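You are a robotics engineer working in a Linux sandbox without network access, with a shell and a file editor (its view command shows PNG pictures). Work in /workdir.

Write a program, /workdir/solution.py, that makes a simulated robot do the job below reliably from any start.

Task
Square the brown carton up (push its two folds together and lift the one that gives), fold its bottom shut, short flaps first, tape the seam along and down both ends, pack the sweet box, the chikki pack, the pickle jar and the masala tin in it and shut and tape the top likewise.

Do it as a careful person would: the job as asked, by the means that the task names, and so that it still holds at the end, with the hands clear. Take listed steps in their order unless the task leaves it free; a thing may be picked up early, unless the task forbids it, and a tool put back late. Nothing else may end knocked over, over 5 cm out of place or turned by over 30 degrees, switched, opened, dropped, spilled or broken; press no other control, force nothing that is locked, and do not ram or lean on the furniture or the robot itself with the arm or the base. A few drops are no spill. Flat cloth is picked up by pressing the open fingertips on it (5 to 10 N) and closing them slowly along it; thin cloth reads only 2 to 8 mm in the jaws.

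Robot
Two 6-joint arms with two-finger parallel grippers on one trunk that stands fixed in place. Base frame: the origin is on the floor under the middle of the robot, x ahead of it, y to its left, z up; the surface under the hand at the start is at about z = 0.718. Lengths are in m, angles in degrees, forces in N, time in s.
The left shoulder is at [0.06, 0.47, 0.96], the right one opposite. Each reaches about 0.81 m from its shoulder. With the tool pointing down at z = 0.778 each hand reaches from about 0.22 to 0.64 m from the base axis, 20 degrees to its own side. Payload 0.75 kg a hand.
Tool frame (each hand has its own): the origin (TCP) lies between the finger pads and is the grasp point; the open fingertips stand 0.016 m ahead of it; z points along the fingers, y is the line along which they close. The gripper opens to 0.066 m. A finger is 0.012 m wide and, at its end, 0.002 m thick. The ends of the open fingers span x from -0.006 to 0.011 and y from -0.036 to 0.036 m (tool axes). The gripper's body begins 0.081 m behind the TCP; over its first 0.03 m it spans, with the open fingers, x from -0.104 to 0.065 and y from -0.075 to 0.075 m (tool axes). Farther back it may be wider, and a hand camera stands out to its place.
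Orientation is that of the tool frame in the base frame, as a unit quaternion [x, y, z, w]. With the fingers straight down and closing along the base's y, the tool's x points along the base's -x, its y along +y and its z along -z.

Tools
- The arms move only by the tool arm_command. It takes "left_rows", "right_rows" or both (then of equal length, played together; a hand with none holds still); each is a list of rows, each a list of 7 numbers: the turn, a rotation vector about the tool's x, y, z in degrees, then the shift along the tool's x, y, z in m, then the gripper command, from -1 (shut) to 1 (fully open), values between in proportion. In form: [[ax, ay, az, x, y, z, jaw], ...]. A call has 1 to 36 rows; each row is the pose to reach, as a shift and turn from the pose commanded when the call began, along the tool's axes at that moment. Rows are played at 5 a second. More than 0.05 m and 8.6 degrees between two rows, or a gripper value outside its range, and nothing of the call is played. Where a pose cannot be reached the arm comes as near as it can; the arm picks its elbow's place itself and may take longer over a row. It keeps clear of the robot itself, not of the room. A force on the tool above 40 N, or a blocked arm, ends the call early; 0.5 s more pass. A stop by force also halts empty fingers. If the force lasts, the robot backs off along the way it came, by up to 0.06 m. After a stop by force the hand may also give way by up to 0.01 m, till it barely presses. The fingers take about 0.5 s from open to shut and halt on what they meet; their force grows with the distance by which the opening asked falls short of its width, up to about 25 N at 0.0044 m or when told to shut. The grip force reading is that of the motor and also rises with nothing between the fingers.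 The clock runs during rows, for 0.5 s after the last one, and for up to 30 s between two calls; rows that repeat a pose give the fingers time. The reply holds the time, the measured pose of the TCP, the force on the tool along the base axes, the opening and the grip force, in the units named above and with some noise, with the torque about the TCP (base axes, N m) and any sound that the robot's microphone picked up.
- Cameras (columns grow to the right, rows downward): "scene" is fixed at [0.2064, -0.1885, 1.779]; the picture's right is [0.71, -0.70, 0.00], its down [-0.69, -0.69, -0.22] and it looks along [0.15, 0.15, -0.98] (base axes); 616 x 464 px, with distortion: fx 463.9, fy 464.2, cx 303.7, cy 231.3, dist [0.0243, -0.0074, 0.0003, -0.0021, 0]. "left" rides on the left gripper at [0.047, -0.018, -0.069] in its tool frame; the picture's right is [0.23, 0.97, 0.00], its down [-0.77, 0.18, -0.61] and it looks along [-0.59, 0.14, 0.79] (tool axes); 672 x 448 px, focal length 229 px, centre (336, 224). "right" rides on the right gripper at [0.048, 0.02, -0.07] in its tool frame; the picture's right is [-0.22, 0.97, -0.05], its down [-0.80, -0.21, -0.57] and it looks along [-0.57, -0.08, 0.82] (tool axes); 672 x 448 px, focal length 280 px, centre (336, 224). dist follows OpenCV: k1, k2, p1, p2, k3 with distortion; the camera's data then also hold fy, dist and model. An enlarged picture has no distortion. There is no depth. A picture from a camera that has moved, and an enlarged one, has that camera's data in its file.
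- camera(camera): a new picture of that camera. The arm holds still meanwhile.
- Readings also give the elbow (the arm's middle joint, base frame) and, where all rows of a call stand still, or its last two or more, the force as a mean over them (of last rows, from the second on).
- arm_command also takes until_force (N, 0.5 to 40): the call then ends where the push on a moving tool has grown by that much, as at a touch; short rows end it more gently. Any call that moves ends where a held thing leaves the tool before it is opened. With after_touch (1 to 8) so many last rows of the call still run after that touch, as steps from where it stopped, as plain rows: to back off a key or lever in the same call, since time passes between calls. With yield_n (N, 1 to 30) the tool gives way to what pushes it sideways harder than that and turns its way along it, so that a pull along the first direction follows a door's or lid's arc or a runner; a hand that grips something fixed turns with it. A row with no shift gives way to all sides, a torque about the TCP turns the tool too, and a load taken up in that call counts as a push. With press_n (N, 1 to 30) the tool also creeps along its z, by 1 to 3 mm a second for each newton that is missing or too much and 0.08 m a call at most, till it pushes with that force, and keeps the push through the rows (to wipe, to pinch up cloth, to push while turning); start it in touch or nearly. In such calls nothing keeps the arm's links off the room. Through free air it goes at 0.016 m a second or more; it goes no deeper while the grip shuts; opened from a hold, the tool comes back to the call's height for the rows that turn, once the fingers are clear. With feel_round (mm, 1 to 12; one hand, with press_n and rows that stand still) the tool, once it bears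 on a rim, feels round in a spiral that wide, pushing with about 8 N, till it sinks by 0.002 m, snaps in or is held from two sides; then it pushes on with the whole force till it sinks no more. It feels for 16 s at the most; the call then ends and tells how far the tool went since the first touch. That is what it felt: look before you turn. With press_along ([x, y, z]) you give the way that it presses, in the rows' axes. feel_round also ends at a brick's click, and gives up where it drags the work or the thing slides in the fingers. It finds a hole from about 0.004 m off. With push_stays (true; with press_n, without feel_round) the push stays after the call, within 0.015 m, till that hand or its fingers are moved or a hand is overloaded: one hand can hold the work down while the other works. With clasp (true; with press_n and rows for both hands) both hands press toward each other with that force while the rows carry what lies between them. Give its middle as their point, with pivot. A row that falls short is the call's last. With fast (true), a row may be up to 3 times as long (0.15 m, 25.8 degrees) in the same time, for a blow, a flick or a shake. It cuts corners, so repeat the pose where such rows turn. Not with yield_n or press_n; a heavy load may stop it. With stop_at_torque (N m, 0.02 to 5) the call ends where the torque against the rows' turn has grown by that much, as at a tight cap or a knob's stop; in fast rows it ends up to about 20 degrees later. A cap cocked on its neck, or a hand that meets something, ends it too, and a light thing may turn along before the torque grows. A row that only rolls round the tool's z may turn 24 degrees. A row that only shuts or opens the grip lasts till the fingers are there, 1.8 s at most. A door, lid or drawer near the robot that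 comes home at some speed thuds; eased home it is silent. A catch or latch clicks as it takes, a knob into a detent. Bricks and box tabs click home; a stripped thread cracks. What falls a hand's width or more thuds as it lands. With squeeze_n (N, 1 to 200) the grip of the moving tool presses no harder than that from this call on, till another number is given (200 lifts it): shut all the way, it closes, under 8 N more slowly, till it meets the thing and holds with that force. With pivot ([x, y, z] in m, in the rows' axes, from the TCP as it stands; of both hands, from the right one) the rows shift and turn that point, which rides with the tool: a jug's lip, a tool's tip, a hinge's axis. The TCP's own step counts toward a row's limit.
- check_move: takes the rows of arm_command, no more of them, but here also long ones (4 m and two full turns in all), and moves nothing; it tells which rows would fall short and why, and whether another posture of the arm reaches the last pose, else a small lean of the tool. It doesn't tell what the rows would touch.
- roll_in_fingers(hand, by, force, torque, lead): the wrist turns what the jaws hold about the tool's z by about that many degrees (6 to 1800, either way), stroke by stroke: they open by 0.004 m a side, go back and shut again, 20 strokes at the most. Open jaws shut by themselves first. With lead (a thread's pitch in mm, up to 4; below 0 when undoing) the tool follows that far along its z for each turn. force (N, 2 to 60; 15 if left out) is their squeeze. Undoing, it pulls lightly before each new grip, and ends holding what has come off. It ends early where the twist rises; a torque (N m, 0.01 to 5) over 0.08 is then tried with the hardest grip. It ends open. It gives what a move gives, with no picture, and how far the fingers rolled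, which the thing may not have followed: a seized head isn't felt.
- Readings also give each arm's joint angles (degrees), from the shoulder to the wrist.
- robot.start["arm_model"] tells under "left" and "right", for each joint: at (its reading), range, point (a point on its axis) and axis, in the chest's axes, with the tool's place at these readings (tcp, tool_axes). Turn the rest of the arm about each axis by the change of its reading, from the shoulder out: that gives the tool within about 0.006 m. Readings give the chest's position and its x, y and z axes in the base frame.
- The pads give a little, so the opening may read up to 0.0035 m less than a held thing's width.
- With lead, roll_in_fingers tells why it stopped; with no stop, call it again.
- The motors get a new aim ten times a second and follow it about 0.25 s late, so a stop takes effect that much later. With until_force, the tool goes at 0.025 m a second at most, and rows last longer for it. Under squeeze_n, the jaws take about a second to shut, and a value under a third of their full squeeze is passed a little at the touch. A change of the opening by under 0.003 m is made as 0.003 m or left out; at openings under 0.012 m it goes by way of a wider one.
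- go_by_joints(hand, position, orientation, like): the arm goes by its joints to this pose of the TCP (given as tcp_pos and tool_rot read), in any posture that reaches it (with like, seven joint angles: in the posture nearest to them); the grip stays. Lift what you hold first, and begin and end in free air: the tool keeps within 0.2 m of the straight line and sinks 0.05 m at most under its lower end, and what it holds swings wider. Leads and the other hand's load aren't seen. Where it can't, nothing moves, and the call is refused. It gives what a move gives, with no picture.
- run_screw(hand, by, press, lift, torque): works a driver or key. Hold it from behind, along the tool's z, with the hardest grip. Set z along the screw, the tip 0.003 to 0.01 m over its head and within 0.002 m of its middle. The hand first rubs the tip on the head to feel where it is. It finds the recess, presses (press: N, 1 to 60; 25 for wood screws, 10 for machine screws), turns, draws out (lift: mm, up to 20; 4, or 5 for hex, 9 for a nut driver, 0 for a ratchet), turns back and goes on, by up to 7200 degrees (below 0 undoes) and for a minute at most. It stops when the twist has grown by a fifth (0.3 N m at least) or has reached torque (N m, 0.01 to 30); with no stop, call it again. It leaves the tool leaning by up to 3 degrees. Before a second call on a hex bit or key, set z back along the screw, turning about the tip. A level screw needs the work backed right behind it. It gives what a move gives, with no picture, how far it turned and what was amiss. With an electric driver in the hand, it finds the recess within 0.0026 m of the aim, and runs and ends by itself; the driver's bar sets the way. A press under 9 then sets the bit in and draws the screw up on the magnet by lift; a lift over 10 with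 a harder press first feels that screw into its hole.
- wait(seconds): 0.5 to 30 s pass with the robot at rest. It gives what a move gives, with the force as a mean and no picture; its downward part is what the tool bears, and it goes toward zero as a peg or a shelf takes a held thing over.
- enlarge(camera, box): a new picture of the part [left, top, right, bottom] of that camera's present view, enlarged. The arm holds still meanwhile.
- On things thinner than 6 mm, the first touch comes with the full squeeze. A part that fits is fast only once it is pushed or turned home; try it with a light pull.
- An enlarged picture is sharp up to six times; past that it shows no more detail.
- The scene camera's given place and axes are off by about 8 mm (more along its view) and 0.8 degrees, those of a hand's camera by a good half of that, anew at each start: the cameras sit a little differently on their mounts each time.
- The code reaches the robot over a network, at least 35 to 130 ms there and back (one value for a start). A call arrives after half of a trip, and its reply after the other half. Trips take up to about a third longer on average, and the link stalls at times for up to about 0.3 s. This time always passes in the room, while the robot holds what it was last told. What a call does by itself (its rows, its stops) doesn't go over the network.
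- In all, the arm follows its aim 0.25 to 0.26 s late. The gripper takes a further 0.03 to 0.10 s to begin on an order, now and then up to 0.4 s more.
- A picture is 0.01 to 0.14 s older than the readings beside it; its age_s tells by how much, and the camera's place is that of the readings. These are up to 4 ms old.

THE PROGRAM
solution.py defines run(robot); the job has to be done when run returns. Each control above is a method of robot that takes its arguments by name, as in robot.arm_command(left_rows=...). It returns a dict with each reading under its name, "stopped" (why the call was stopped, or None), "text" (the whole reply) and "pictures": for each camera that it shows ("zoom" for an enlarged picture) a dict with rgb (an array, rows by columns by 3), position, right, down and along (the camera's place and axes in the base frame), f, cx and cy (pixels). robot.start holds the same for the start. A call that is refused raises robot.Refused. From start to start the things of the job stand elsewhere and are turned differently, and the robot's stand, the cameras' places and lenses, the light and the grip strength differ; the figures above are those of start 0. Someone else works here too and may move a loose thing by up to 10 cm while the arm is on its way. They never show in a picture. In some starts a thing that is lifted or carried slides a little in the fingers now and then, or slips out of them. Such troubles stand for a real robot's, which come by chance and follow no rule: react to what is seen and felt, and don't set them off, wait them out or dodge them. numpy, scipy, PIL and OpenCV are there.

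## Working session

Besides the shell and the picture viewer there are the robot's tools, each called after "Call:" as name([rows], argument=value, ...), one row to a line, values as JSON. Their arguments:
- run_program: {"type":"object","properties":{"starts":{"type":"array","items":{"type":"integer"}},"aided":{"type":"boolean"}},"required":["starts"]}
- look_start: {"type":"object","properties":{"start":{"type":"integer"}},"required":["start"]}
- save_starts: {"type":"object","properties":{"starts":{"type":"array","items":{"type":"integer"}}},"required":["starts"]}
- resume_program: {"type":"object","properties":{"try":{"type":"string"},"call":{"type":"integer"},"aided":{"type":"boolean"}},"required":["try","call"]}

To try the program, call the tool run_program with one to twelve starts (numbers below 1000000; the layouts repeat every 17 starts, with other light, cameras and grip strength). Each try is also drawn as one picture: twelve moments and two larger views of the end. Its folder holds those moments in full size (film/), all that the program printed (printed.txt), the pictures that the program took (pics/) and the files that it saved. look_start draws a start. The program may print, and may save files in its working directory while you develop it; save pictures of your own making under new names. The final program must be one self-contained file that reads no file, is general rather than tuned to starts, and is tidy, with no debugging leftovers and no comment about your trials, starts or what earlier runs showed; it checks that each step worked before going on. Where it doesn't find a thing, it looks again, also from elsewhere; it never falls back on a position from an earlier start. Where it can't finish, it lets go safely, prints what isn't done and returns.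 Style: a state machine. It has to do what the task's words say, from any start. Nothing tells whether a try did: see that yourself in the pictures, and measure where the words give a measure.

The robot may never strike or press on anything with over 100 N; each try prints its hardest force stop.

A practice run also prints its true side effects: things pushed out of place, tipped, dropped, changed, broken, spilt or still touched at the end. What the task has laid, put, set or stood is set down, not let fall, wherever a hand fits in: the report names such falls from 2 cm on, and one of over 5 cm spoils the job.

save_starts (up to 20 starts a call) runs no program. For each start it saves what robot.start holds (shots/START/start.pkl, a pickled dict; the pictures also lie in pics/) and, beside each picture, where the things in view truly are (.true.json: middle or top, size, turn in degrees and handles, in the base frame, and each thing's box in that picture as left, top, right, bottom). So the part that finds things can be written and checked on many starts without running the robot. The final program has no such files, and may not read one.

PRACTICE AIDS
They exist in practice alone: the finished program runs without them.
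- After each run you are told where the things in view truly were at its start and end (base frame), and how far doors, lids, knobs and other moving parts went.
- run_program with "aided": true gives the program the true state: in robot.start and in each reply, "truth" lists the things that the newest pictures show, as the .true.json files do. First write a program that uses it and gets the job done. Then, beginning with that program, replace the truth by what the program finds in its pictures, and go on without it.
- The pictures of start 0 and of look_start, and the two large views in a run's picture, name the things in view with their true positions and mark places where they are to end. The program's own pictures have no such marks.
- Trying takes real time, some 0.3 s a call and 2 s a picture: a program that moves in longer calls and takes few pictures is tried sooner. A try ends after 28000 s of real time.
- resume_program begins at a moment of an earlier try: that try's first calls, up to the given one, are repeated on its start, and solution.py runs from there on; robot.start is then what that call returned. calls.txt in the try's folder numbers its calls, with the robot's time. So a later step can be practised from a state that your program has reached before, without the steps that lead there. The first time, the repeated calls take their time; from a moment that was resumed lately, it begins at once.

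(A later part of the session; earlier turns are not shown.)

Call:
run_program(starts=[102,104,105,107,108,109,110,111,112,113,116,117], aided=true)

```text
start 102: the program ran to its end; ended at 1172 s after 692 calls; force stops 0; side effects: none; picture: runs/070_start102/film.png
truly, at the start (base frame, m): brown carton middle [0.401, -0.123, 0.72], turned -69.0 degrees; sweet box middle [0.518, 0.155, 0.736], turned -78.0 degrees; brown carton inside top [0.354, -0.14, 0.797], turned -69.0 degrees; chikki pack middle [0.378, 0.119, 0.732], turned -90.0 degrees; pickle jar middle [0.363, 0.25, 0.749], turned 76.0 degrees; masala tin middle [0.449, 0.25, 0.742], turned -1.0 degrees; brown carton left bottom flap middle [0.304, -0.121, 0.727], turned to 0.0 degrees (shut 90.0, open 0.0); brown carton front bottom flap middle [0.313, -0.156, 0.72], turned to 0.0 degrees (shut 90.0, open 0.0); brown carton left wall middle [0.388, -0.09, 0.727], turned to 2.0 degrees (shut 90.0, open 0.0); brown carton left top flap middle [0.473, -0.058, 0.727], turned to 0.0 degrees (shut 90.0, open 0.0); brown carton back bottom flap middle [0.366, -0.296, 0.729], turned to 0.0 degrees (shut 90.0, open 0.0); brown carton front top flap middle [0.489, -0.09, 0.72], turned to 0.0 degrees (shut 90.0, open 0.0); brown carton back wall middle [0.453, -0.263, 0.729], turned to 178.0 degrees (shut 90.0, open 0.0); brown carton back top flap middle [0.541, -0.23, 0.729], turned to 0.0 degrees (shut 90.0, open 0.0)
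truly, at the end (base frame, m): brown carton middle [0.377, -0.159, 0.776], turned 158.0 degrees; red tape gun middle [0.399, -0.631, 0.747], turned -60.0 degrees
truly, parts that move: brown carton left bottom flap turns from 90 (shut) to 0 (open) degrees: 0 at the start, 0 to 172 on the way, 89.7 at the end; brown carton front bottom flap turns from 90 (shut) to 0 (open) degrees: 0 at the start, -7.8 to 90.5 on the way, 90.2 at the end; brown carton left wall turns from 90 (shut) to 0 (open) degrees: 2 at the start, 2 to 135 on the way, 87.4 at the end; brown carton left top flap turns from 90 (shut) to 0 (open) degrees: 0 at the start, -2.6 to 172 on the way, 101.8 at the end; brown carton back bottom flap turns from 90 (shut) to 0 (open) degrees: 0 at the start, -9 to 90.5 on the way, 90.2 at the end; brown carton front top flap turns from 90 (shut) to 0 (open) degrees: 0 at the start, -150.8 to 90.6 on the way, 90.6 at the end; brown carton back wall turns from 90 (shut) to 0 (open) degrees: 178 at the start, 45 to 178 on the way, 92.6 at the end; brown carton back top flap turns from 90 (shut) to 0 (open) degrees: 0 at the start, -149.7 to 90.6 on the way, 90.6 at the end

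start 104: the program ran to its end; ended at 995 s after 558 calls; force stops 0; side effects: none; picture: runs/070_start104/film.png
truly, at the start (base frame, m): brown carton middle [0.467, -0.07, 0.713], turned -84.0 degrees; sweet box middle [0.398, 0.142, 0.728], turned 170.0 degrees; brown carton inside top [0.418, -0.075, 0.79], turned -84.0 degrees; chikki pack middle [0.403, 0.253, 0.725], turned 167.0 degrees; pickle jar middle [0.27, 0.347, 0.74], turned 69.0 degrees; masala tin middle [0.287, 0.13, 0.734], turned -77.0 degrees; brown carton left bottom flap middle [0.374, -0.044, 0.719], turned to 0.0 degrees (shut 90.0, open 0.0); brown carton front bottom flap middle [0.374, -0.079, 0.713], turned to 0.0 degrees (shut 90.0, open 0.0); brown carton left wall middle [0.464, -0.035, 0.719], turned to 2.0 degrees (shut 90.0, open 0.0); brown carton back bottom flap middle [0.388, -0.228, 0.722], turned to 0.0 degrees (shut 90.0, open 0.0); brown carton left top flap middle [0.553, -0.027, 0.719], turned to 0.0 degrees (shut 90.0, open 0.0); brown carton front top flap middle [0.561, -0.061, 0.713], turned to 0.0 degrees (shut 90.0, open 0.0); brown carton back wall middle [0.482, -0.219, 0.722], turned to 178.0 degrees (shut 90.0, open 0.0); brown carton back top flap middle [0.575, -0.21, 0.722], turned to 0.0 degrees (shut 90.0, open 0.0)
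truly, at the end (base frame, m): brown carton middle [0.36, -0.041, 0.769], turned 159.0 degrees; sweet box middle [0.377, 0.036, 0.734], turned -112.0 degrees; brown carton inside top [0.388, 0.03, 0.719], turned 159.0 degrees; chikki pack middle [0.376, 0.282, 0.725], turned -150.0 degrees; pickle jar middle [0.27, 0.347, 0.74], turned 69.0 degrees; masala tin middle [0.296, 0.226, 0.734], turned -68.0 degrees; brown carton back top flap middle [0.423, 0.139, 0.833], turned to -77.4 degrees (shut 90.0, open 0.0); brown carton back wall middle [0.41, 0.104, 0.769], turned to 92.6 degrees (shut 90.0, open 0.0); brown carton right top flap middle [0.28, 0.072, 0.859], turned to -0.0 degrees (shut 90.0, open 0.0); brown carton right wall middle [0.281, 0.072, 0.769], turned to 87.4 degrees (shut 90.0, open 0.0); brown carton back bottom flap middle [0.396, 0.069, 0.713], turned to 90.4 degrees (shut 90.0, open 0.0); brown carton right bottom flap middle [0.317, 0.06, 0.717], turned to 90.1 degrees (shut 90.0, open 0.0); brown carton front bottom flap middle [0.374, -0.006, 0.713], turned to 90.3 degrees (shut 90.0, open 0.0); brown carton left bottom flap middle [0.453, 0.003, 0.719], turned to 93.0 degrees (shut 90.0, open 0.0); brown carton left top flap middle [0.489, -0.009, 0.859], turned to 0.0 degrees (shut 90.0, open 0.0); brown carton left wall middle [0.489, -0.009, 0.769], turned to 87.4 degrees (shut 90.0, open 0.0)
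truly, parts that move: brown carton left bottom flap turns from 90 (shut) to 0 (open) degrees: 0 at the start, 0 to 172 on the way, 93 at the end; brown carton front bottom flap turns from 90 (shut) to 0 (open) degrees: 0 at the start, -6.3 to 90.5 on the way, 90.3 at the end; brown carton left wall turns from 90 (shut) to 0 (open) degrees: 2 at the start, 2 to 135 on the way, 87.4 at the end; brown carton back bottom flap turns from 90 (shut) to 0 (open) degrees: 0 at the start, -6.7 to 90.5 on the way, 90.4 at the end; brown carton left top flap turns from 90 (shut) to 0 (open) degrees: 0 at the start, 0 to 0 on the way, 0 at the end; brown carton front top flap turns from 90 (shut) to 0 (open) degrees: 0 at the start, -150.2 to 3.5 on the way, -77.5 at the end; brown carton back wall turns from 90 (shut) to 0 (open) degrees: 178 at the start, 45 to 178 on the way, 92.6 at the end; brown carton back top flap turns from 90 (shut) to 0 (open) degrees: 0 at the start, -149.9 to 1.8 on the way, -77.4 at the end

start 105: the program ran to its end; ended at 1516 s after 850 calls; force stops 0; side effects: none; picture: runs/070_start105/film.png
truly, at the start (base frame, m): brown carton middle [0.3, -0.236, 0.719], turned -107.0 degrees; sweet box middle [0.39, 0.087, 0.735], turned 22.0 degrees; brown carton inside top [0.253, -0.221, 0.796], turned -107.0 degrees; chikki pack middle [0.502, 0.004, 0.73], turned -170.0 degrees; pickle jar middle [0.365, 0.273, 0.746], turned 153.0 degrees; masala tin middle [0.415, -0.011, 0.741], turned 92.0 degrees; brown carton back top flap middle [0.345, -0.407, 0.728], turned to 0.0 degrees (shut 90.0, open 0.0); brown carton front top flap middle [0.389, -0.264, 0.719], turned to 0.0 degrees (shut 90.0, open 0.0); brown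 carton back wall middle [0.255, -0.379, 0.728], turned to 178.0 degrees (shut 90.0, open 0.0); brown carton left top flap middle [0.396, -0.229, 0.726], turned to 0.0 degrees (shut 90.0, open 0.0); red tape gun middle [0.34, -0.58, 0.746], turned 1.0 degrees; brown carton left wall middle [0.31, -0.202, 0.726], turned to 2.0 degrees (shut 90.0, open 0.0); brown carton back bottom flap middle [0.166, -0.351, 0.728], turned to 0.0 degrees (shut 90.0, open 0.0); leaflet middle [0.7, -0.212, 0.85], turned -100.0 degrees; brown carton left bottom flap middle [0.224, -0.176, 0.726], turned to 0.0 degrees (shut 90.0, open 0.0); brown carton front bottom flap middle [0.21, -0.208, 0.719], turned to 0.0 degrees (shut 90.0, open 0.0)
truly, at the end (base frame, m): brown carton middle [0.383, -0.152, 0.775], turned 159.0 degrees; red tape gun middle [0.338, -0.58, 0.746], turned 1.0 degrees
truly, parts that move: brown carton back top flap turns from 90 (shut) to 0 (open) degrees: 0 at the start, -150.8 to 90.7 on the way, 90.6 at the end; brown carton front top flap turns from 90 (shut) to 0 (open) degrees: 0 at the start, -150.1 to 90.6 on the way, 90.5 at the end; brown carton back wall turns from 90 (shut) to 0 (open) degrees: 178 at the start, 45 to 178 on the way, 92.6 at the end; brown carton left top flap turns from 90 (shut) to 0 (open) degrees: 0 at the start, -2.5 to 172 on the way, 102.1 at the end; brown carton left wall turns from 90 (shut) to 0 (open) degrees: 2 at the start, 2 to 135 on the way, 87.4 at the end; brown carton back bottom flap turns from 90 (shut) to 0 (open) degrees: 0 at the start, -7.5 to 90.5 on the way, 90.1 at the end; brown carton left bottom flap turns from 90 (shut) to 0 (open) degrees: 0 at the start, 0 to 172 on the way, 89.8 at the end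; brown carton front bottom flap turns from 90 (shut) to 0 (open) degrees: 0 at the start, -6.4 to 90.5 on the way, 90.1 at the end

start 107: the program ran to its end; ended at 1396 s after 849 calls; force stops 0; side effects: none; picture: runs/070_start107/film.png
truly, at the start (base frame, m): brown carton middle [0.377, -0.126, 0.717], turned -77.0 degrees; sweet box middle [0.444, 0.126, 0.733], turned 107.0 degrees; brown carton inside top [0.329, -0.137, 0.793], turned -77.0 degrees; chikki pack middle [0.574, 0.098, 0.729], turned 116.0 degrees; pickle jar middle [0.302, 0.115, 0.745], turned 120.0 degrees; masala tin middle [0.286, 0.281, 0.737], turned -172.0 degrees; brown carton left bottom flap middle [0.282, -0.111, 0.723], turned to 0.0 degrees (shut 90.0, open 0.0); brown carton left wall middle [0.37, -0.092, 0.723], turned to 2.0 degrees (shut 90.0, open 0.0); brown carton front bottom flap middle [0.286, -0.146, 0.717], turned to 0.0 degrees (shut 90.0, open 0.0); brown carton back bottom flap middle [0.319, -0.293, 0.726], turned to 0.0 degrees (shut 90.0, open 0.0); brown carton back wall middle [0.41, -0.272, 0.726], turned to 178.0 degrees (shut 90.0, open 0.0); brown carton left top flap middle [0.458, -0.072, 0.723], turned to 0.0 degrees (shut 90.0, open 0.0); brown carton front top flap middle [0.469, -0.105, 0.717], turned to 0.0 degrees (shut 90.0, open 0.0); brown carton back top flap middle [0.502, -0.252, 0.726], turned to 0.0 degrees (shut 90.0, open 0.0)
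truly, at the end (base frame, m): brown carton middle [0.379, -0.15, 0.772], turned 159.0 degrees; brown carton front top flap middle [0.392, -0.114, 0.828], turned to 90.5 degrees (shut 90.0, open 0.0); brown carton right top flap middle [0.334, -0.049, 0.816], turned to 101.6 degrees (shut 90.0, open 0.0); brown carton back top flap middle [0.414, -0.04, 0.828], turned to 90.6 degrees (shut 90.0, open 0.0); brown carton left top flap middle [0.472, -0.105, 0.816], turned to 101.6 degrees (shut 90.0, open 0.0); brown carton right wall middle [0.299, -0.037, 0.772], turned to 87.4 degrees (shut 90.0, open 0.0); brown carton left wall middle [0.508, -0.117, 0.772], turned to 87.4 degrees (shut 90.0, open 0.0); brown carton back wall middle [0.428, -0.004, 0.772], turned to 92.6 degrees (shut 90.0, open 0.0)
truly, parts that move: brown carton left bottom flap turns from 90 (shut) to 0 (open) degrees: 0 at the start, 0 to 172 on the way, 89.7 at the end; brown carton left wall turns from 90 (shut) to 0 (open) degrees: 2 at the start, 2 to 135 on the way, 87.4 at the end; brown carton front bottom flap turns from 90 (shut) to 0 (open) degrees: 0 at the start, -6.3 to 90.5 on the way, 90 at the end; brown carton back bottom flap turns from 90 (shut) to 0 (open) degrees: 0 at the start, -6.9 to 90.5 on the way, 90.1 at the end; brown carton back wall turns from 90 (shut) to 0 (open) degrees: 178 at the start, 45 to 178 on the way, 92.6 at the end; brown carton left top flap turns from 90 (shut) to 0 (open) degrees: 0 at the start, -1.7 to 172 on the way, 101.6 at the end; brown carton front top flap turns from 90 (shut) to 0 (open) degrees: 0 at the start, -152 to 90.6 on the way, 90.5 at the end; brown carton back top flap turns from 90 (shut) to 0 (open) degrees: 0 at the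 start, -149.7 to 90.6 on the way, 90.6 at the end

start 108: the program ran to its end; ended at 115 s after 54 calls; force stops 0; side effects: none; picture: runs/070_start108/film.png
truly, at the start (base frame, m): brown carton middle [0.367, -0.234, 0.715], turned -87.0 degrees; sweet box middle [0.343, 0.214, 0.732], turned 165.0 degrees; brown carton inside top [0.317, -0.236, 0.792], turned -87.0 degrees; chikki pack middle [0.452, -0.001, 0.729], turned -155.0 degrees; pickle jar middle [0.335, 0.06, 0.744], turned 174.0 degrees; masala tin middle [0.316, -0.046, 0.738], turned 146.0 degrees; brown carton back wall middle [0.375, -0.383, 0.724], turned to 178.0 degrees (shut 90.0, open 0.0); brown carton back bottom flap middle [0.281, -0.389, 0.724], turned to 0.0 degrees (shut 90.0, open 0.0); brown carton left wall middle [0.365, -0.199, 0.722], turned to 2.0 degrees (shut 90.0, open 0.0); brown carton front bottom flap middle [0.273, -0.239, 0.715], turned to 0.0 degrees (shut 90.0, open 0.0); brown carton back top flap middle [0.469, -0.378, 0.724], turned to 0.0 degrees (shut 90.0, open 0.0); brown carton left bottom flap middle [0.275, -0.204, 0.722], turned to 0.0 degrees (shut 90.0, open 0.0); brown carton front top flap middle [0.46, -0.228, 0.715], turned to 0.0 degrees (shut 90.0, open 0.0); brown carton left top flap middle [0.454, -0.194, 0.722], turned to 0.0 degrees (shut 90.0, open 0.0); leaflet middle [0.686, -0.353, 0.846], turned -100.0 degrees; red tape gun middle [0.32, -0.668, 0.742], turned 67.0 degrees
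truly, at the end (base frame, m): sweet box middle [0.343, 0.214, 0.732], turned 165.0 degrees; brown carton inside top [0.317, -0.236, 0.792], turned -87.0 degrees; chikki pack middle [0.452, -0.001, 0.729], turned -155.0 degrees; pickle jar middle [0.335, 0.06, 0.744], turned 174.0 degrees; masala tin middle [0.316, -0.046, 0.738], turned 146.0 degrees; red tape gun middle [0.32, -0.668, 0.742], turned 67.0 degrees; brown carton left wall middle [0.365, -0.199, 0.722], turned to 2.0 degrees (shut 90.0, open 0.0); brown carton left top flap middle [0.454, -0.194, 0.722], turned to 0.0 degrees (shut 90.0, open 0.0); brown carton left bottom flap middle [0.275, -0.204, 0.722], turned to 0.0 degrees (shut 90.0, open 0.0); brown carton back wall middle [0.375, -0.383, 0.724], turned to 178.0 degrees (shut 90.0, open 0.0); brown carton back bottom flap middle [0.281, -0.389, 0.724], turned to 0.0 degrees (shut 90.0, open 0.0)
truly, parts that move: brown carton back wall turns from 90 (shut) to 0 (open) degrees: 178 at the start, 178 to 178 on the way, 178 at the end; brown carton back bottom flap turns from 90 (shut) to 0 (open) degrees: 0 at the start, 0 to 0 on the way, 0 at the end; brown carton left wall turns from 90 (shut) to 0 (open) degrees: 2 at the start, 2 to 2 on the way, 2 at the end; brown carton front bottom flap turns from 90 (shut) to 0 (open) degrees: 0 at the start, 0 to 0 on the way, 0 at the end; brown carton back top flap turns from 90 (shut) to 0 (open) degrees: 0 at the start, 0 to 0 on the way, 0 at the end; brown carton left bottom flap turns from 90 (shut) to 0 (open) degrees: 0 at the start, 0 to 0 on the way, 0 at the end; brown carton front top flap turns from 90 (shut) to 0 (open) degrees: 0 at the start, 0 to 0 on the way, 0 at the end; brown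 carton left top flap turns from 90 (shut) to 0 (open) degrees: 0 at the start, 0 to 0 on the way, 0 at the end

start 109: the program ran to its end; ended at 1200 s after 733 calls; force stops 0; side effects: none; picture: runs/070_start109/film.png
truly, at the start (base frame, m): brown carton middle [0.349, -0.116, 0.714], turned -117.0 degrees; sweet box middle [0.434, 0.293, 0.729], turned -114.0 degrees; brown carton inside top [0.305, -0.093, 0.791], turned -117.0 degrees; chikki pack middle [0.531, 0.052, 0.727], turned 132.0 degrees; pickle jar middle [0.368, 0.134, 0.74], turned -144.0 degrees; masala tin middle [0.331, 0.326, 0.734], turned -161.0 degrees; brown carton left wall middle [0.365, -0.085, 0.72], turned to 2.0 degrees (shut 90.0, open 0.0); brown carton left bottom flap middle [0.285, -0.044, 0.72], turned to 0.0 degrees (shut 90.0, open 0.0); brown carton front bottom flap middle [0.266, -0.073, 0.714], turned to 0.0 degrees (shut 90.0, open 0.0); brown carton left top flap middle [0.446, -0.125, 0.72], turned to 0.0 degrees (shut 90.0, open 0.0); brown carton front top flap middle [0.433, -0.158, 0.714], turned to 0.0 degrees (shut 90.0, open 0.0); brown carton back wall middle [0.281, -0.249, 0.723], turned to 178.0 degrees (shut 90.0, open 0.0); brown carton back bottom flap middle [0.198, -0.207, 0.723], turned to 0.0 degrees (shut 90.0, open 0.0); brown carton back top flap middle [0.365, -0.292, 0.723], turned to 0.0 degrees (shut 90.0, open 0.0)
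truly, at the end (base frame, m): brown carton middle [0.38, -0.148, 0.77], turned 159.0 degrees; red tape gun middle [0.289, -0.531, 0.741], turned -76.0 degrees
truly, parts that move: brown carton left wall turns from 90 (shut) to 0 (open) degrees: 2 at the start, 2 to 135 on the way, 87.4 at the end; brown carton left bottom flap turns from 90 (shut) to 0 (open) degrees: 0 at the start, 0 to 172 on the way, 89.9 at the end; brown carton front bottom flap turns from 90 (shut) to 0 (open) degrees: 0 at the start, -6.9 to 90.5 on the way, 90.1 at the end; brown carton left top flap turns from 90 (shut) to 0 (open) degrees: 0 at the start, -0.9 to 172 on the way, 101.9 at the end; brown carton front top flap turns from 90 (shut) to 0 (open) degrees: 0 at the start, -151.3 to 90.6 on the way, 90.5 at the end; brown carton back wall turns from 90 (shut) to 0 (open) degrees: 178 at the start, 45 to 178 on the way, 92.6 at the end; brown carton back bottom flap turns from 90 (shut) to 0 (open) degrees: 0 at the start, -7.4 to 90.5 on the way, 90.1 at the end; brown carton back top flap turns from 90 (shut) to 0 (open) degrees: 0 at the start, -150.9 to 90.6 on the way, 90.6 at the end

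start 110: the program ran to its end; ended at 9 s after 7 calls; force stops 0; side effects: none; picture: runs/070_start110/film.png
truly, at the start (base frame, m): brown carton middle [0.489, -0.191, 0.724], turned -106.0 degrees; sweet box middle [0.403, 0.234, 0.741], turned -42.0 degrees; brown carton inside top [0.441, -0.178, 0.801], turned -106.0 degrees; chikki pack middle [0.501, 0.071, 0.736], turned -10.0 degrees; pickle jar middle [0.513, -0.029, 0.753], turned -113.0 degrees; masala tin middle [0.311, 0.059, 0.744], turned -114.0 degrees; brown carton back bottom flap middle [0.358, -0.31, 0.733], turned to 0.0 degrees (shut 90.0, open 0.0); brown carton front bottom flap middle [0.399, -0.166, 0.724], turned to 0.0 degrees (shut 90.0, open 0.0); brown carton left bottom flap middle [0.412, -0.133, 0.731], turned to 0.0 degrees (shut 90.0, open 0.0); brown carton back wall middle [0.448, -0.336, 0.733], turned to 178.0 degrees (shut 90.0, open 0.0); brown carton left wall middle [0.499, -0.158, 0.731], turned to 2.0 degrees (shut 90.0, open 0.0); brown carton back top flap middle [0.539, -0.361, 0.733], turned to 0.0 degrees (shut 90.0, open 0.0); brown carton front top flap middle [0.579, -0.217, 0.724], turned to 0.0 degrees (shut 90.0, open 0.0); brown carton left top flap middle [0.585, -0.182, 0.731], turned to 0.0 degrees (shut 90.0, open 0.0)
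truly, at the end (base frame, m): brown carton middle [0.489, -0.191, 0.724], turned -106.0 degrees; sweet box middle [0.403, 0.234, 0.741], turned -42.0 degrees; brown carton inside top [0.441, -0.178, 0.801], turned -106.0 degrees; chikki pack middle [0.501, 0.071, 0.736], turned -10.0 degrees; pickle jar middle [0.513, -0.029, 0.753], turned -113.0 degrees; masala tin middle [0.311, 0.059, 0.744], turned -114.0 degrees; red tape gun middle [0.487, -0.589, 0.751], turned -1.0 degrees
truly, parts that move: brown carton back bottom flap turns from 90 (shut) to 0 (open) degrees: 0 at the start, 0 to 0 on the way, 0 at the end; brown carton front bottom flap turns from 90 (shut) to 0 (open) degrees: 0 at the start, 0 to 0 on the way, 0 at the end; brown carton left bottom flap turns from 90 (shut) to 0 (open) degrees: 0 at the start, 0 to 0 on the way, 0 at the end; brown carton back wall turns from 90 (shut) to 0 (open) degrees: 178 at the start, 178 to 178 on the way, 178 at the end; brown carton left wall turns from 90 (shut) to 0 (open) degrees: 2 at the start, 2 to 2 on the way, 2 at the end; brown carton back top flap turns from 90 (shut) to 0 (open) degrees: 0 at the start, 0 to 0 on the way, 0 at the end; brown carton front top flap turns from 90 (shut) to 0 (open) degrees: 0 at the start, 0 to 0 on the way, 0 at the end; brown carton left top flap turns from 90 (shut) to 0 (open) degrees: 0 at the start, 0 to 0 on the way, 0 at the end

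start 111: the program ran to its end; ended at 1422 s after 819 calls; force stops 0; side effects: none; picture: runs/070_start111/film.png
truly, at the start (base frame, m): brown carton middle [0.404, -0.128, 0.723], turned -53.0 degrees; sweet box middle [0.448, 0.233, 0.741], turned 128.0 degrees; brown carton inside top [0.364, -0.158, 0.8], turned -53.0 degrees; chikki pack middle [0.581, 0.071, 0.737], turned -64.0 degrees; pickle jar middle [0.313, 0.077, 0.748], turned 162.0 degrees; masala tin middle [0.342, 0.239, 0.746], turned -35.0 degrees; brown carton left wall middle [0.382, -0.1, 0.73], turned to 2.0 degrees (shut 90.0, open 0.0); brown carton left bottom flap middle [0.311, -0.155, 0.73], turned to 0.0 degrees (shut 90.0, open 0.0); brown carton front bottom flap middle [0.329, -0.185, 0.723], turned to 0.0 degrees (shut 90.0, open 0.0); brown carton back wall middle [0.494, -0.248, 0.733], turned to 178.0 degrees (shut 90.0, open 0.0); brown carton back bottom flap middle [0.419, -0.305, 0.733], turned to 0.0 degrees (shut 90.0, open 0.0); brown carton left top flap middle [0.454, -0.046, 0.73], turned to 0.0 degrees (shut 90.0, open 0.0); brown carton front top flap middle [0.478, -0.072, 0.723], turned to 0.0 degrees (shut 90.0, open 0.0); brown carton right bottom flap middle [0.444, -0.33, 0.726], turned to -0.0 degrees (shut 90.0, open 0.0); brown carton back top flap middle [0.569, -0.191, 0.733], turned to 0.0 degrees (shut 90.0, open 0.0); red tape gun middle [0.356, -0.467, 0.751], turned -58.0 degrees
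truly, at the end (base frame, m): brown carton middle [0.367, -0.044, 0.779], turned 160.0 degrees; sweet box middle [0.38, 0.033, 0.747], turned -111.0 degrees; chikki pack middle [0.601, 0.322, 0.737], turned 60.0 degrees; pickle jar middle [0.349, 0.333, 0.748], turned -166.0 degrees; masala tin middle [0.421, 0.394, 0.746], turned -8.0 degrees; brown carton front top flap middle [0.354, -0.079, 0.844], turned to -76.7 degrees (shut 90.0, open 0.0); brown carton back top flap middle [0.427, 0.137, 0.843], turned to -78.0 degrees (shut 90.0, open 0.0); brown carton back wall middle [0.414, 0.102, 0.779], turned to 92.5 degrees (shut 90.0, open 0.0); brown carton right top flap middle [0.285, 0.067, 0.869], turned to -0.1 degrees (shut 90.0, open 0.0); brown carton back bottom flap middle [0.401, 0.066, 0.724], turned to 90.4 degrees (shut 90.0, open 0.0); brown carton left top flap middle [0.495, -0.01, 0.869], turned to 0.1 degrees (shut 90.0, open 0.0); brown carton left wall middle [0.495, -0.01, 0.779], turned to 87.5 degrees (shut 90.0, open 0.0); brown carton left bottom flap middle [0.459, 0.002, 0.728], turned to 91.5 degrees (shut 90.0, open 0.0); brown carton right wall middle [0.286, 0.068, 0.779], turned to 87.5 degrees (shut 90.0, open 0.0)
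truly, parts that move: brown carton left wall turns from 90 (shut) to 0 (open) degrees: 2 at the start, 2 to 135 on the way, 87.5 at the end; brown carton left bottom flap turns from 90 (shut) to 0 (open) degrees: 0 at the start, 0 to 172 on the way, 91.5 at the end; brown carton front bottom flap turns from 90 (shut) to 0 (open) degrees: 0 at the start, -7.1 to 90.5 on the way, 90.1 at the end; brown carton back wall turns from 90 (shut) to 0 (open) degrees: 178 at the start, 45 to 178 on the way, 92.5 at the end; brown carton back bottom flap turns from 90 (shut) to 0 (open) degrees: 0 at the start, -7.8 to 90.5 on the way, 90.4 at the end; brown carton left top flap turns from 90 (shut) to 0 (open) degrees: 0 at the start, 0 to 0.1 on the way, 0.1 at the end; brown carton front top flap turns from 90 (shut) to 0 (open) degrees: 0 at the start, -148.7 to 2.6 on the way, -76.7 at the end; brown carton right bottom flap turns from 90 (shut) to 0 (open) degrees: -0 at the start, -0 to 172 on the way, 90 at the end

start 112: the program ran to its end; ended at 1282 s after 771 calls; force stops 0; side effects: none; picture: runs/070_start112/film.png
truly, at the start (base frame, m): sweet box middle [0.659, 0.233, 0.744], turned 91.0 degrees; brown carton inside top [0.474, -0.138, 0.804], turned -139.0 degrees; chikki pack middle [0.377, 0.261, 0.74], turned -86.0 degrees; pickle jar middle [0.557, 0.279, 0.754], turned -74.0 degrees; masala tin middle [0.445, 0.037, 0.747], turned -119.0 degrees; brown carton back bottom flap middle [0.332, -0.203, 0.736], turned to 0.0 degrees (shut 90.0, open 0.0); brown carton back wall middle [0.393, -0.274, 0.736], turned to 178.0 degrees (shut 90.0, open 0.0); brown carton right bottom flap middle [0.308, -0.229, 0.73],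 turned to -0.0 degrees (shut 90.0, open 0.0); brown carton front bottom flap middle [0.445, -0.105, 0.727], turned to 0.0 degrees (shut 90.0, open 0.0); brown carton left bottom flap middle [0.474, -0.085, 0.734], turned to 0.0 degrees (shut 90.0, open 0.0); brown carton back top flap middle [0.455, -0.345, 0.736], turned to 0.0 degrees (shut 90.0, open 0.0); brown carton left wall middle [0.533, -0.153, 0.734], turned to 2.0 degrees (shut 90.0, open 0.0); brown carton front top flap middle [0.568, -0.247, 0.727], turned to 0.0 degrees (shut 90.0, open 0.0); brown carton left top flap middle [0.592, -0.221, 0.734], turned to 0.0 degrees (shut 90.0, open 0.0); red tape gun middle [0.421, -0.465, 0.754], turned -15.0 degrees
truly, at the end (base frame, m): brown carton middle [0.384, -0.15, 0.783], turned 160.0 degrees; red tape gun middle [0.42, -0.467, 0.754], turned -15.0 degrees
truly, parts that move: brown carton back bottom flap turns from 90 (shut) to 0 (open) degrees: 0 at the start, -8.1 to 90.5 on the way, 90.1 at the end; brown carton back wall turns from 90 (shut) to 0 (open) degrees: 178 at the start, 45 to 178 on the way, 92.6 at the end; brown carton right bottom flap turns from 90 (shut) to 0 (open) degrees: -0 at the start, -0 to 172 on the way, 89.8 at the end; brown carton front bottom flap turns from 90 (shut) to 0 (open) degrees: 0 at the start, -6.8 to 90.5 on the way, 90.1 at the end; brown carton left bottom flap turns from 90 (shut) to 0 (open) degrees: 0 at the start, 0 to 172 on the way, 89.8 at the end; brown carton back top flap turns from 90 (shut) to 0 (open) degrees: 0 at the start, -151.3 to 90.6 on the way, 90.6 at the end; brown carton left wall turns from 90 (shut) to 0 (open) degrees: 2 at the start, 2 to 135 on the way, 87.4 at the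 end; brown carton front top flap turns from 90 (shut) to 0 (open) degrees: 0 at the start, -147.7 to 90.6 on the way, 90.5 at the end

start 113: the program ran to its end; ended at 1229 s after 728 calls; force stops 0; side effects: none; picture: runs/070_start113/film.png
truly, at the start (base frame, m): sweet box middle [0.388, 0.322, 0.746], turned 62.0 degrees; brown carton inside top [0.296, -0.011, 0.805], turned -89.0 degrees; chikki pack middle [0.499, 0.245, 0.741], turned 127.0 degrees; pickle jar middle [0.375, 0.133, 0.756], turned -8.0 degrees; masala tin middle [0.283, 0.173, 0.75], turned -103.0 degrees; brown carton left wall middle [0.345, 0.025, 0.735], turned to 2.0 degrees (shut 90.0, open 0.0); brown carton left top flap middle [0.435, 0.027, 0.735], turned to 0.0 degrees (shut 90.0, open 0.0); brown carton front top flap middle [0.44, -0.008, 0.728], turned to 0.0 degrees (shut 90.0, open 0.0); brown carton left bottom flap middle [0.255, 0.023, 0.735], turned to 0.0 degrees (shut 90.0, open 0.0); brown carton front bottom flap middle [0.252, -0.012, 0.728], turned to 0.0 degrees (shut 90.0, open 0.0); brown carton back wall middle [0.349, -0.16, 0.737], turned to 178.0 degrees (shut 90.0, open 0.0); brown carton back top flap middle [0.443, -0.158, 0.737], turned to 0.0 degrees (shut 90.0, open 0.0); brown carton back bottom flap middle [0.255, -0.162, 0.737], turned to 0.0 degrees (shut 90.0, open 0.0); red tape gun middle [0.513, -0.402, 0.755], turned 52.0 degrees
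truly, at the end (base frame, m): brown carton middle [0.383, -0.148, 0.784], turned 159.0 degrees; red tape gun middle [0.515, -0.403, 0.755], turned 50.0 degrees
truly, parts that move: brown carton left wall turns from 90 (shut) to 0 (open) degrees: 2 at the start, 2 to 135 on the way, 87.4 at the end; brown carton left top flap turns from 90 (shut) to 0 (open) degrees: 0 at the start, -1.6 to 172 on the way, 101.7 at the end; brown carton front top flap turns from 90 (shut) to 0 (open) degrees: 0 at the start, -149 to 90.6 on the way, 90.5 at the end; brown carton left bottom flap turns from 90 (shut) to 0 (open) degrees: 0 at the start, 0 to 172 on the way, 89.8 at the end; brown carton front bottom flap turns from 90 (shut) to 0 (open) degrees: 0 at the start, -6.3 to 90.5 on the way, 90.1 at the end; brown carton back wall turns from 90 (shut) to 0 (open) degrees: 178 at the start, 45 to 178 on the way, 92.6 at the end; brown carton back top flap turns from 90 (shut) to 0 (open) degrees: 0 at the start, -152.1 to 90.7 on the way, 90.6 at the end; brown carton back bottom flap turns from 90 (shut) to 0 (open) degrees: 0 at the start, -6.5 to 90.5 on the way, 90.1 at the end

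start 116: the program ran to its end; ended at 1326 s after 784 calls; force stops 0; side effects: none; picture: runs/070_start116/film.png
truly, at the start (base frame, m): brown carton middle [0.339, -0.194, 0.722], turned -103.0 degrees; sweet box middle [0.593, 0.152, 0.739], turned 66.0 degrees; brown carton inside top [0.29, -0.183, 0.799], turned -103.0 degrees; chikki pack middle [0.435, 0.111, 0.734], turned -143.0 degrees; pickle jar middle [0.603, -0.162, 0.75], turned 111.0 degrees; masala tin middle [0.501, -0.078, 0.744], turned 128.0 degrees; brown carton back wall middle [0.304, -0.34, 0.731], turned to 178.0 degrees (shut 90.0, open 0.0); brown carton back top flap middle [0.396, -0.362, 0.731], turned to 0.0 degrees (shut 90.0, open 0.0); brown carton front top flap middle [0.43, -0.216, 0.722], turned to 0.0 degrees (shut 90.0, open 0.0); brown carton left wall middle [0.347, -0.16, 0.729], turned to 2.0 degrees (shut 90.0, open 0.0); brown carton left top flap middle [0.434, -0.181, 0.729], turned to 0.0 degrees (shut 90.0, open 0.0); brown carton back bottom flap middle [0.213, -0.319, 0.731], turned to 0.0 degrees (shut 90.0, open 0.0); brown carton front bottom flap middle [0.247, -0.173, 0.722], turned to 0.0 degrees (shut 90.0, open 0.0); brown carton left bottom flap middle [0.259, -0.14, 0.729], turned to 0.0 degrees (shut 90.0, open 0.0)
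truly, at the end (base frame, m): brown carton middle [0.376, -0.149, 0.778], turned 159.0 degrees; red tape gun middle [0.424, -0.673, 0.75], turned 63.0 degrees
truly, parts that move: brown carton back wall turns from 90 (shut) to 0 (open) degrees: 178 at the start, 45 to 178 on the way, 92.5 at the end; brown carton back top flap turns from 90 (shut) to 0 (open) degrees: 0 at the start, -151 to 90.7 on the way, 90.6 at the end; brown carton front top flap turns from 90 (shut) to 0 (open) degrees: 0 at the start, -148 to 90.6 on the way, 90.5 at the end; brown carton left wall turns from 90 (shut) to 0 (open) degrees: 2 at the start, 2 to 135 on the way, 87.5 at the end; brown carton left top flap turns from 90 (shut) to 0 (open) degrees: 0 at the start, -1.4 to 172 on the way, 101.5 at the end; brown carton back bottom flap turns from 90 (shut) to 0 (open) degrees: 0 at the start, -6.8 to 90.5 on the way, 90.1 at the end; brown carton front bottom flap turns from 90 (shut) to 0 (open) degrees: 0 at the start, -6.8 to 90.5 on the way, 90.1 at the end; brown carton left bottom flap turns from 90 (shut) to 0 (open) degrees: 0 at the start, 0 to 172 on the way, 89.7 at the end

start 117: the program ran to its end; ended at 1188 s after 649 calls; force stops 0; side effects: none; picture: runs/070_start117/film.png
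truly, at the start (base frame, m): brown carton middle [0.335, -0.193, 0.727], turned -95.0 degrees; sweet box middle [0.401, 0.081, 0.744], turned -108.0 degrees; brown carton inside top [0.286, -0.189, 0.804], turned -95.0 degrees; chikki pack middle [0.55, 0.261, 0.74], turned -111.0 degrees; pickle jar middle [0.592, 0.032, 0.756], turned 100.0 degrees; masala tin middle [0.318, 0.06, 0.747], turned 114.0 degrees; brown carton left wall middle [0.339, -0.158, 0.734], turned to 2.0 degrees (shut 90.0, open 0.0); brown carton back wall middle [0.322, -0.342, 0.736], turned to 178.0 degrees (shut 90.0, open 0.0); brown carton front top flap middle [0.429, -0.201, 0.727], turned to 0.0 degrees (shut 90.0, open 0.0); brown carton left top flap middle [0.428, -0.166, 0.734], turned to 0.0 degrees (shut 90.0, open 0.0); brown carton back top flap middle [0.416, -0.351, 0.736], turned to 0.0 degrees (shut 90.0, open 0.0); brown carton front bottom flap middle [0.242, -0.185, 0.727], turned to 0.0 degrees (shut 90.0, open 0.0); brown carton left bottom flap middle [0.249, -0.15, 0.734], turned to 0.0 degrees (shut 90.0, open 0.0); brown carton back bottom flap middle [0.229, -0.334, 0.736], turned to 0.0 degrees (shut 90.0, open 0.0); brown carton right wall middle [0.319, -0.378, 0.73], turned to 2.0 degrees (shut 90.0, open 0.0); brown carton right top flap middle [0.409, -0.385, 0.73], turned to -0.0 degrees (shut 90.0, open 0.0)
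truly, at the end (base frame, m): brown carton middle [0.358, -0.04, 0.783], turned 161.0 degrees; sweet box middle [0.616, 0.352, 0.744], turned -60.0 degrees; chikki pack middle [0.55, 0.261, 0.74], turned -111.0 degrees; pickle jar middle [0.485, 0.35, 0.756], turned 124.0 degrees; masala tin middle [0.308, 0.334, 0.747], turned 143.0 degrees; brown carton back top flap middle [0.415, 0.142, 0.845], turned to -79.6 degrees (shut 90.0, open 0.0); brown carton front top flap middle [0.345, -0.076, 0.847], turned to -77.5 degrees (shut 90.0, open 0.0); brown carton back wall middle [0.402, 0.107, 0.783], turned to 92.5 degrees (shut 90.0, open 0.0); brown carton back bottom flap middle [0.39, 0.071, 0.727], turned to 90.4 degrees (shut 90.0, open 0.0); brown carton left wall middle [0.486, -0.003, 0.783], turned to 87.5 degrees (shut 90.0, open 0.0); brown carton left top flap middle [0.486, -0.004, 0.873], turned to -0.2 degrees (shut 90.0, open 0.0); brown carton left bottom flap middle [0.449, 0.008, 0.732], turned to 91.3 degrees (shut 90.0, open 0.0); brown carton right top flap middle [0.274, 0.07, 0.873], turned to 0.2 degrees (shut 90.0, open 0.0); brown carton right bottom flap middle [0.311, 0.059, 0.733], turned to 92.4 degrees (shut 90.0, open 0.0); brown carton right wall middle [0.274, 0.07, 0.783], turned to 87.5 degrees (shut 90.0, open 0.0)
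truly, parts that move: brown carton left wall turns from 90 (shut) to 0 (open) degrees: 2 at the start, 2 to 135 on the way, 87.5 at the end; brown carton back wall turns from 90 (shut) to 0 (open) degrees: 178 at the start, 45 to 178 on the way, 92.5 at the end; brown carton front top flap turns from 90 (shut) to 0 (open) degrees: 0 at the start, -150 to 2.4 on the way, -77.5 at the end; brown carton left top flap turns from 90 (shut) to 0 (open) degrees: 0 at the start, -0.2 to 0 on the way, -0.2 at the end; brown carton back top flap turns from 90 (shut) to 0 (open) degrees: 0 at the start, -153.8 to 1.5 on the way, -79.6 at the end; brown carton front bottom flap turns from 90 (shut) to 0 (open) degrees: 0 at the start, -6.1 to 90.5 on the way, 90.3 at the end; brown carton left bottom flap turns from 90 (shut) to 0 (open) degrees: 0 at the start, 0 to 172 on the way, 91.3 at the end; brown carton back bottom flap turns from 90 (shut) to 0 (open) degrees: 0 at the start, -7 to 90.5 on the way, 90.4 at the end
```

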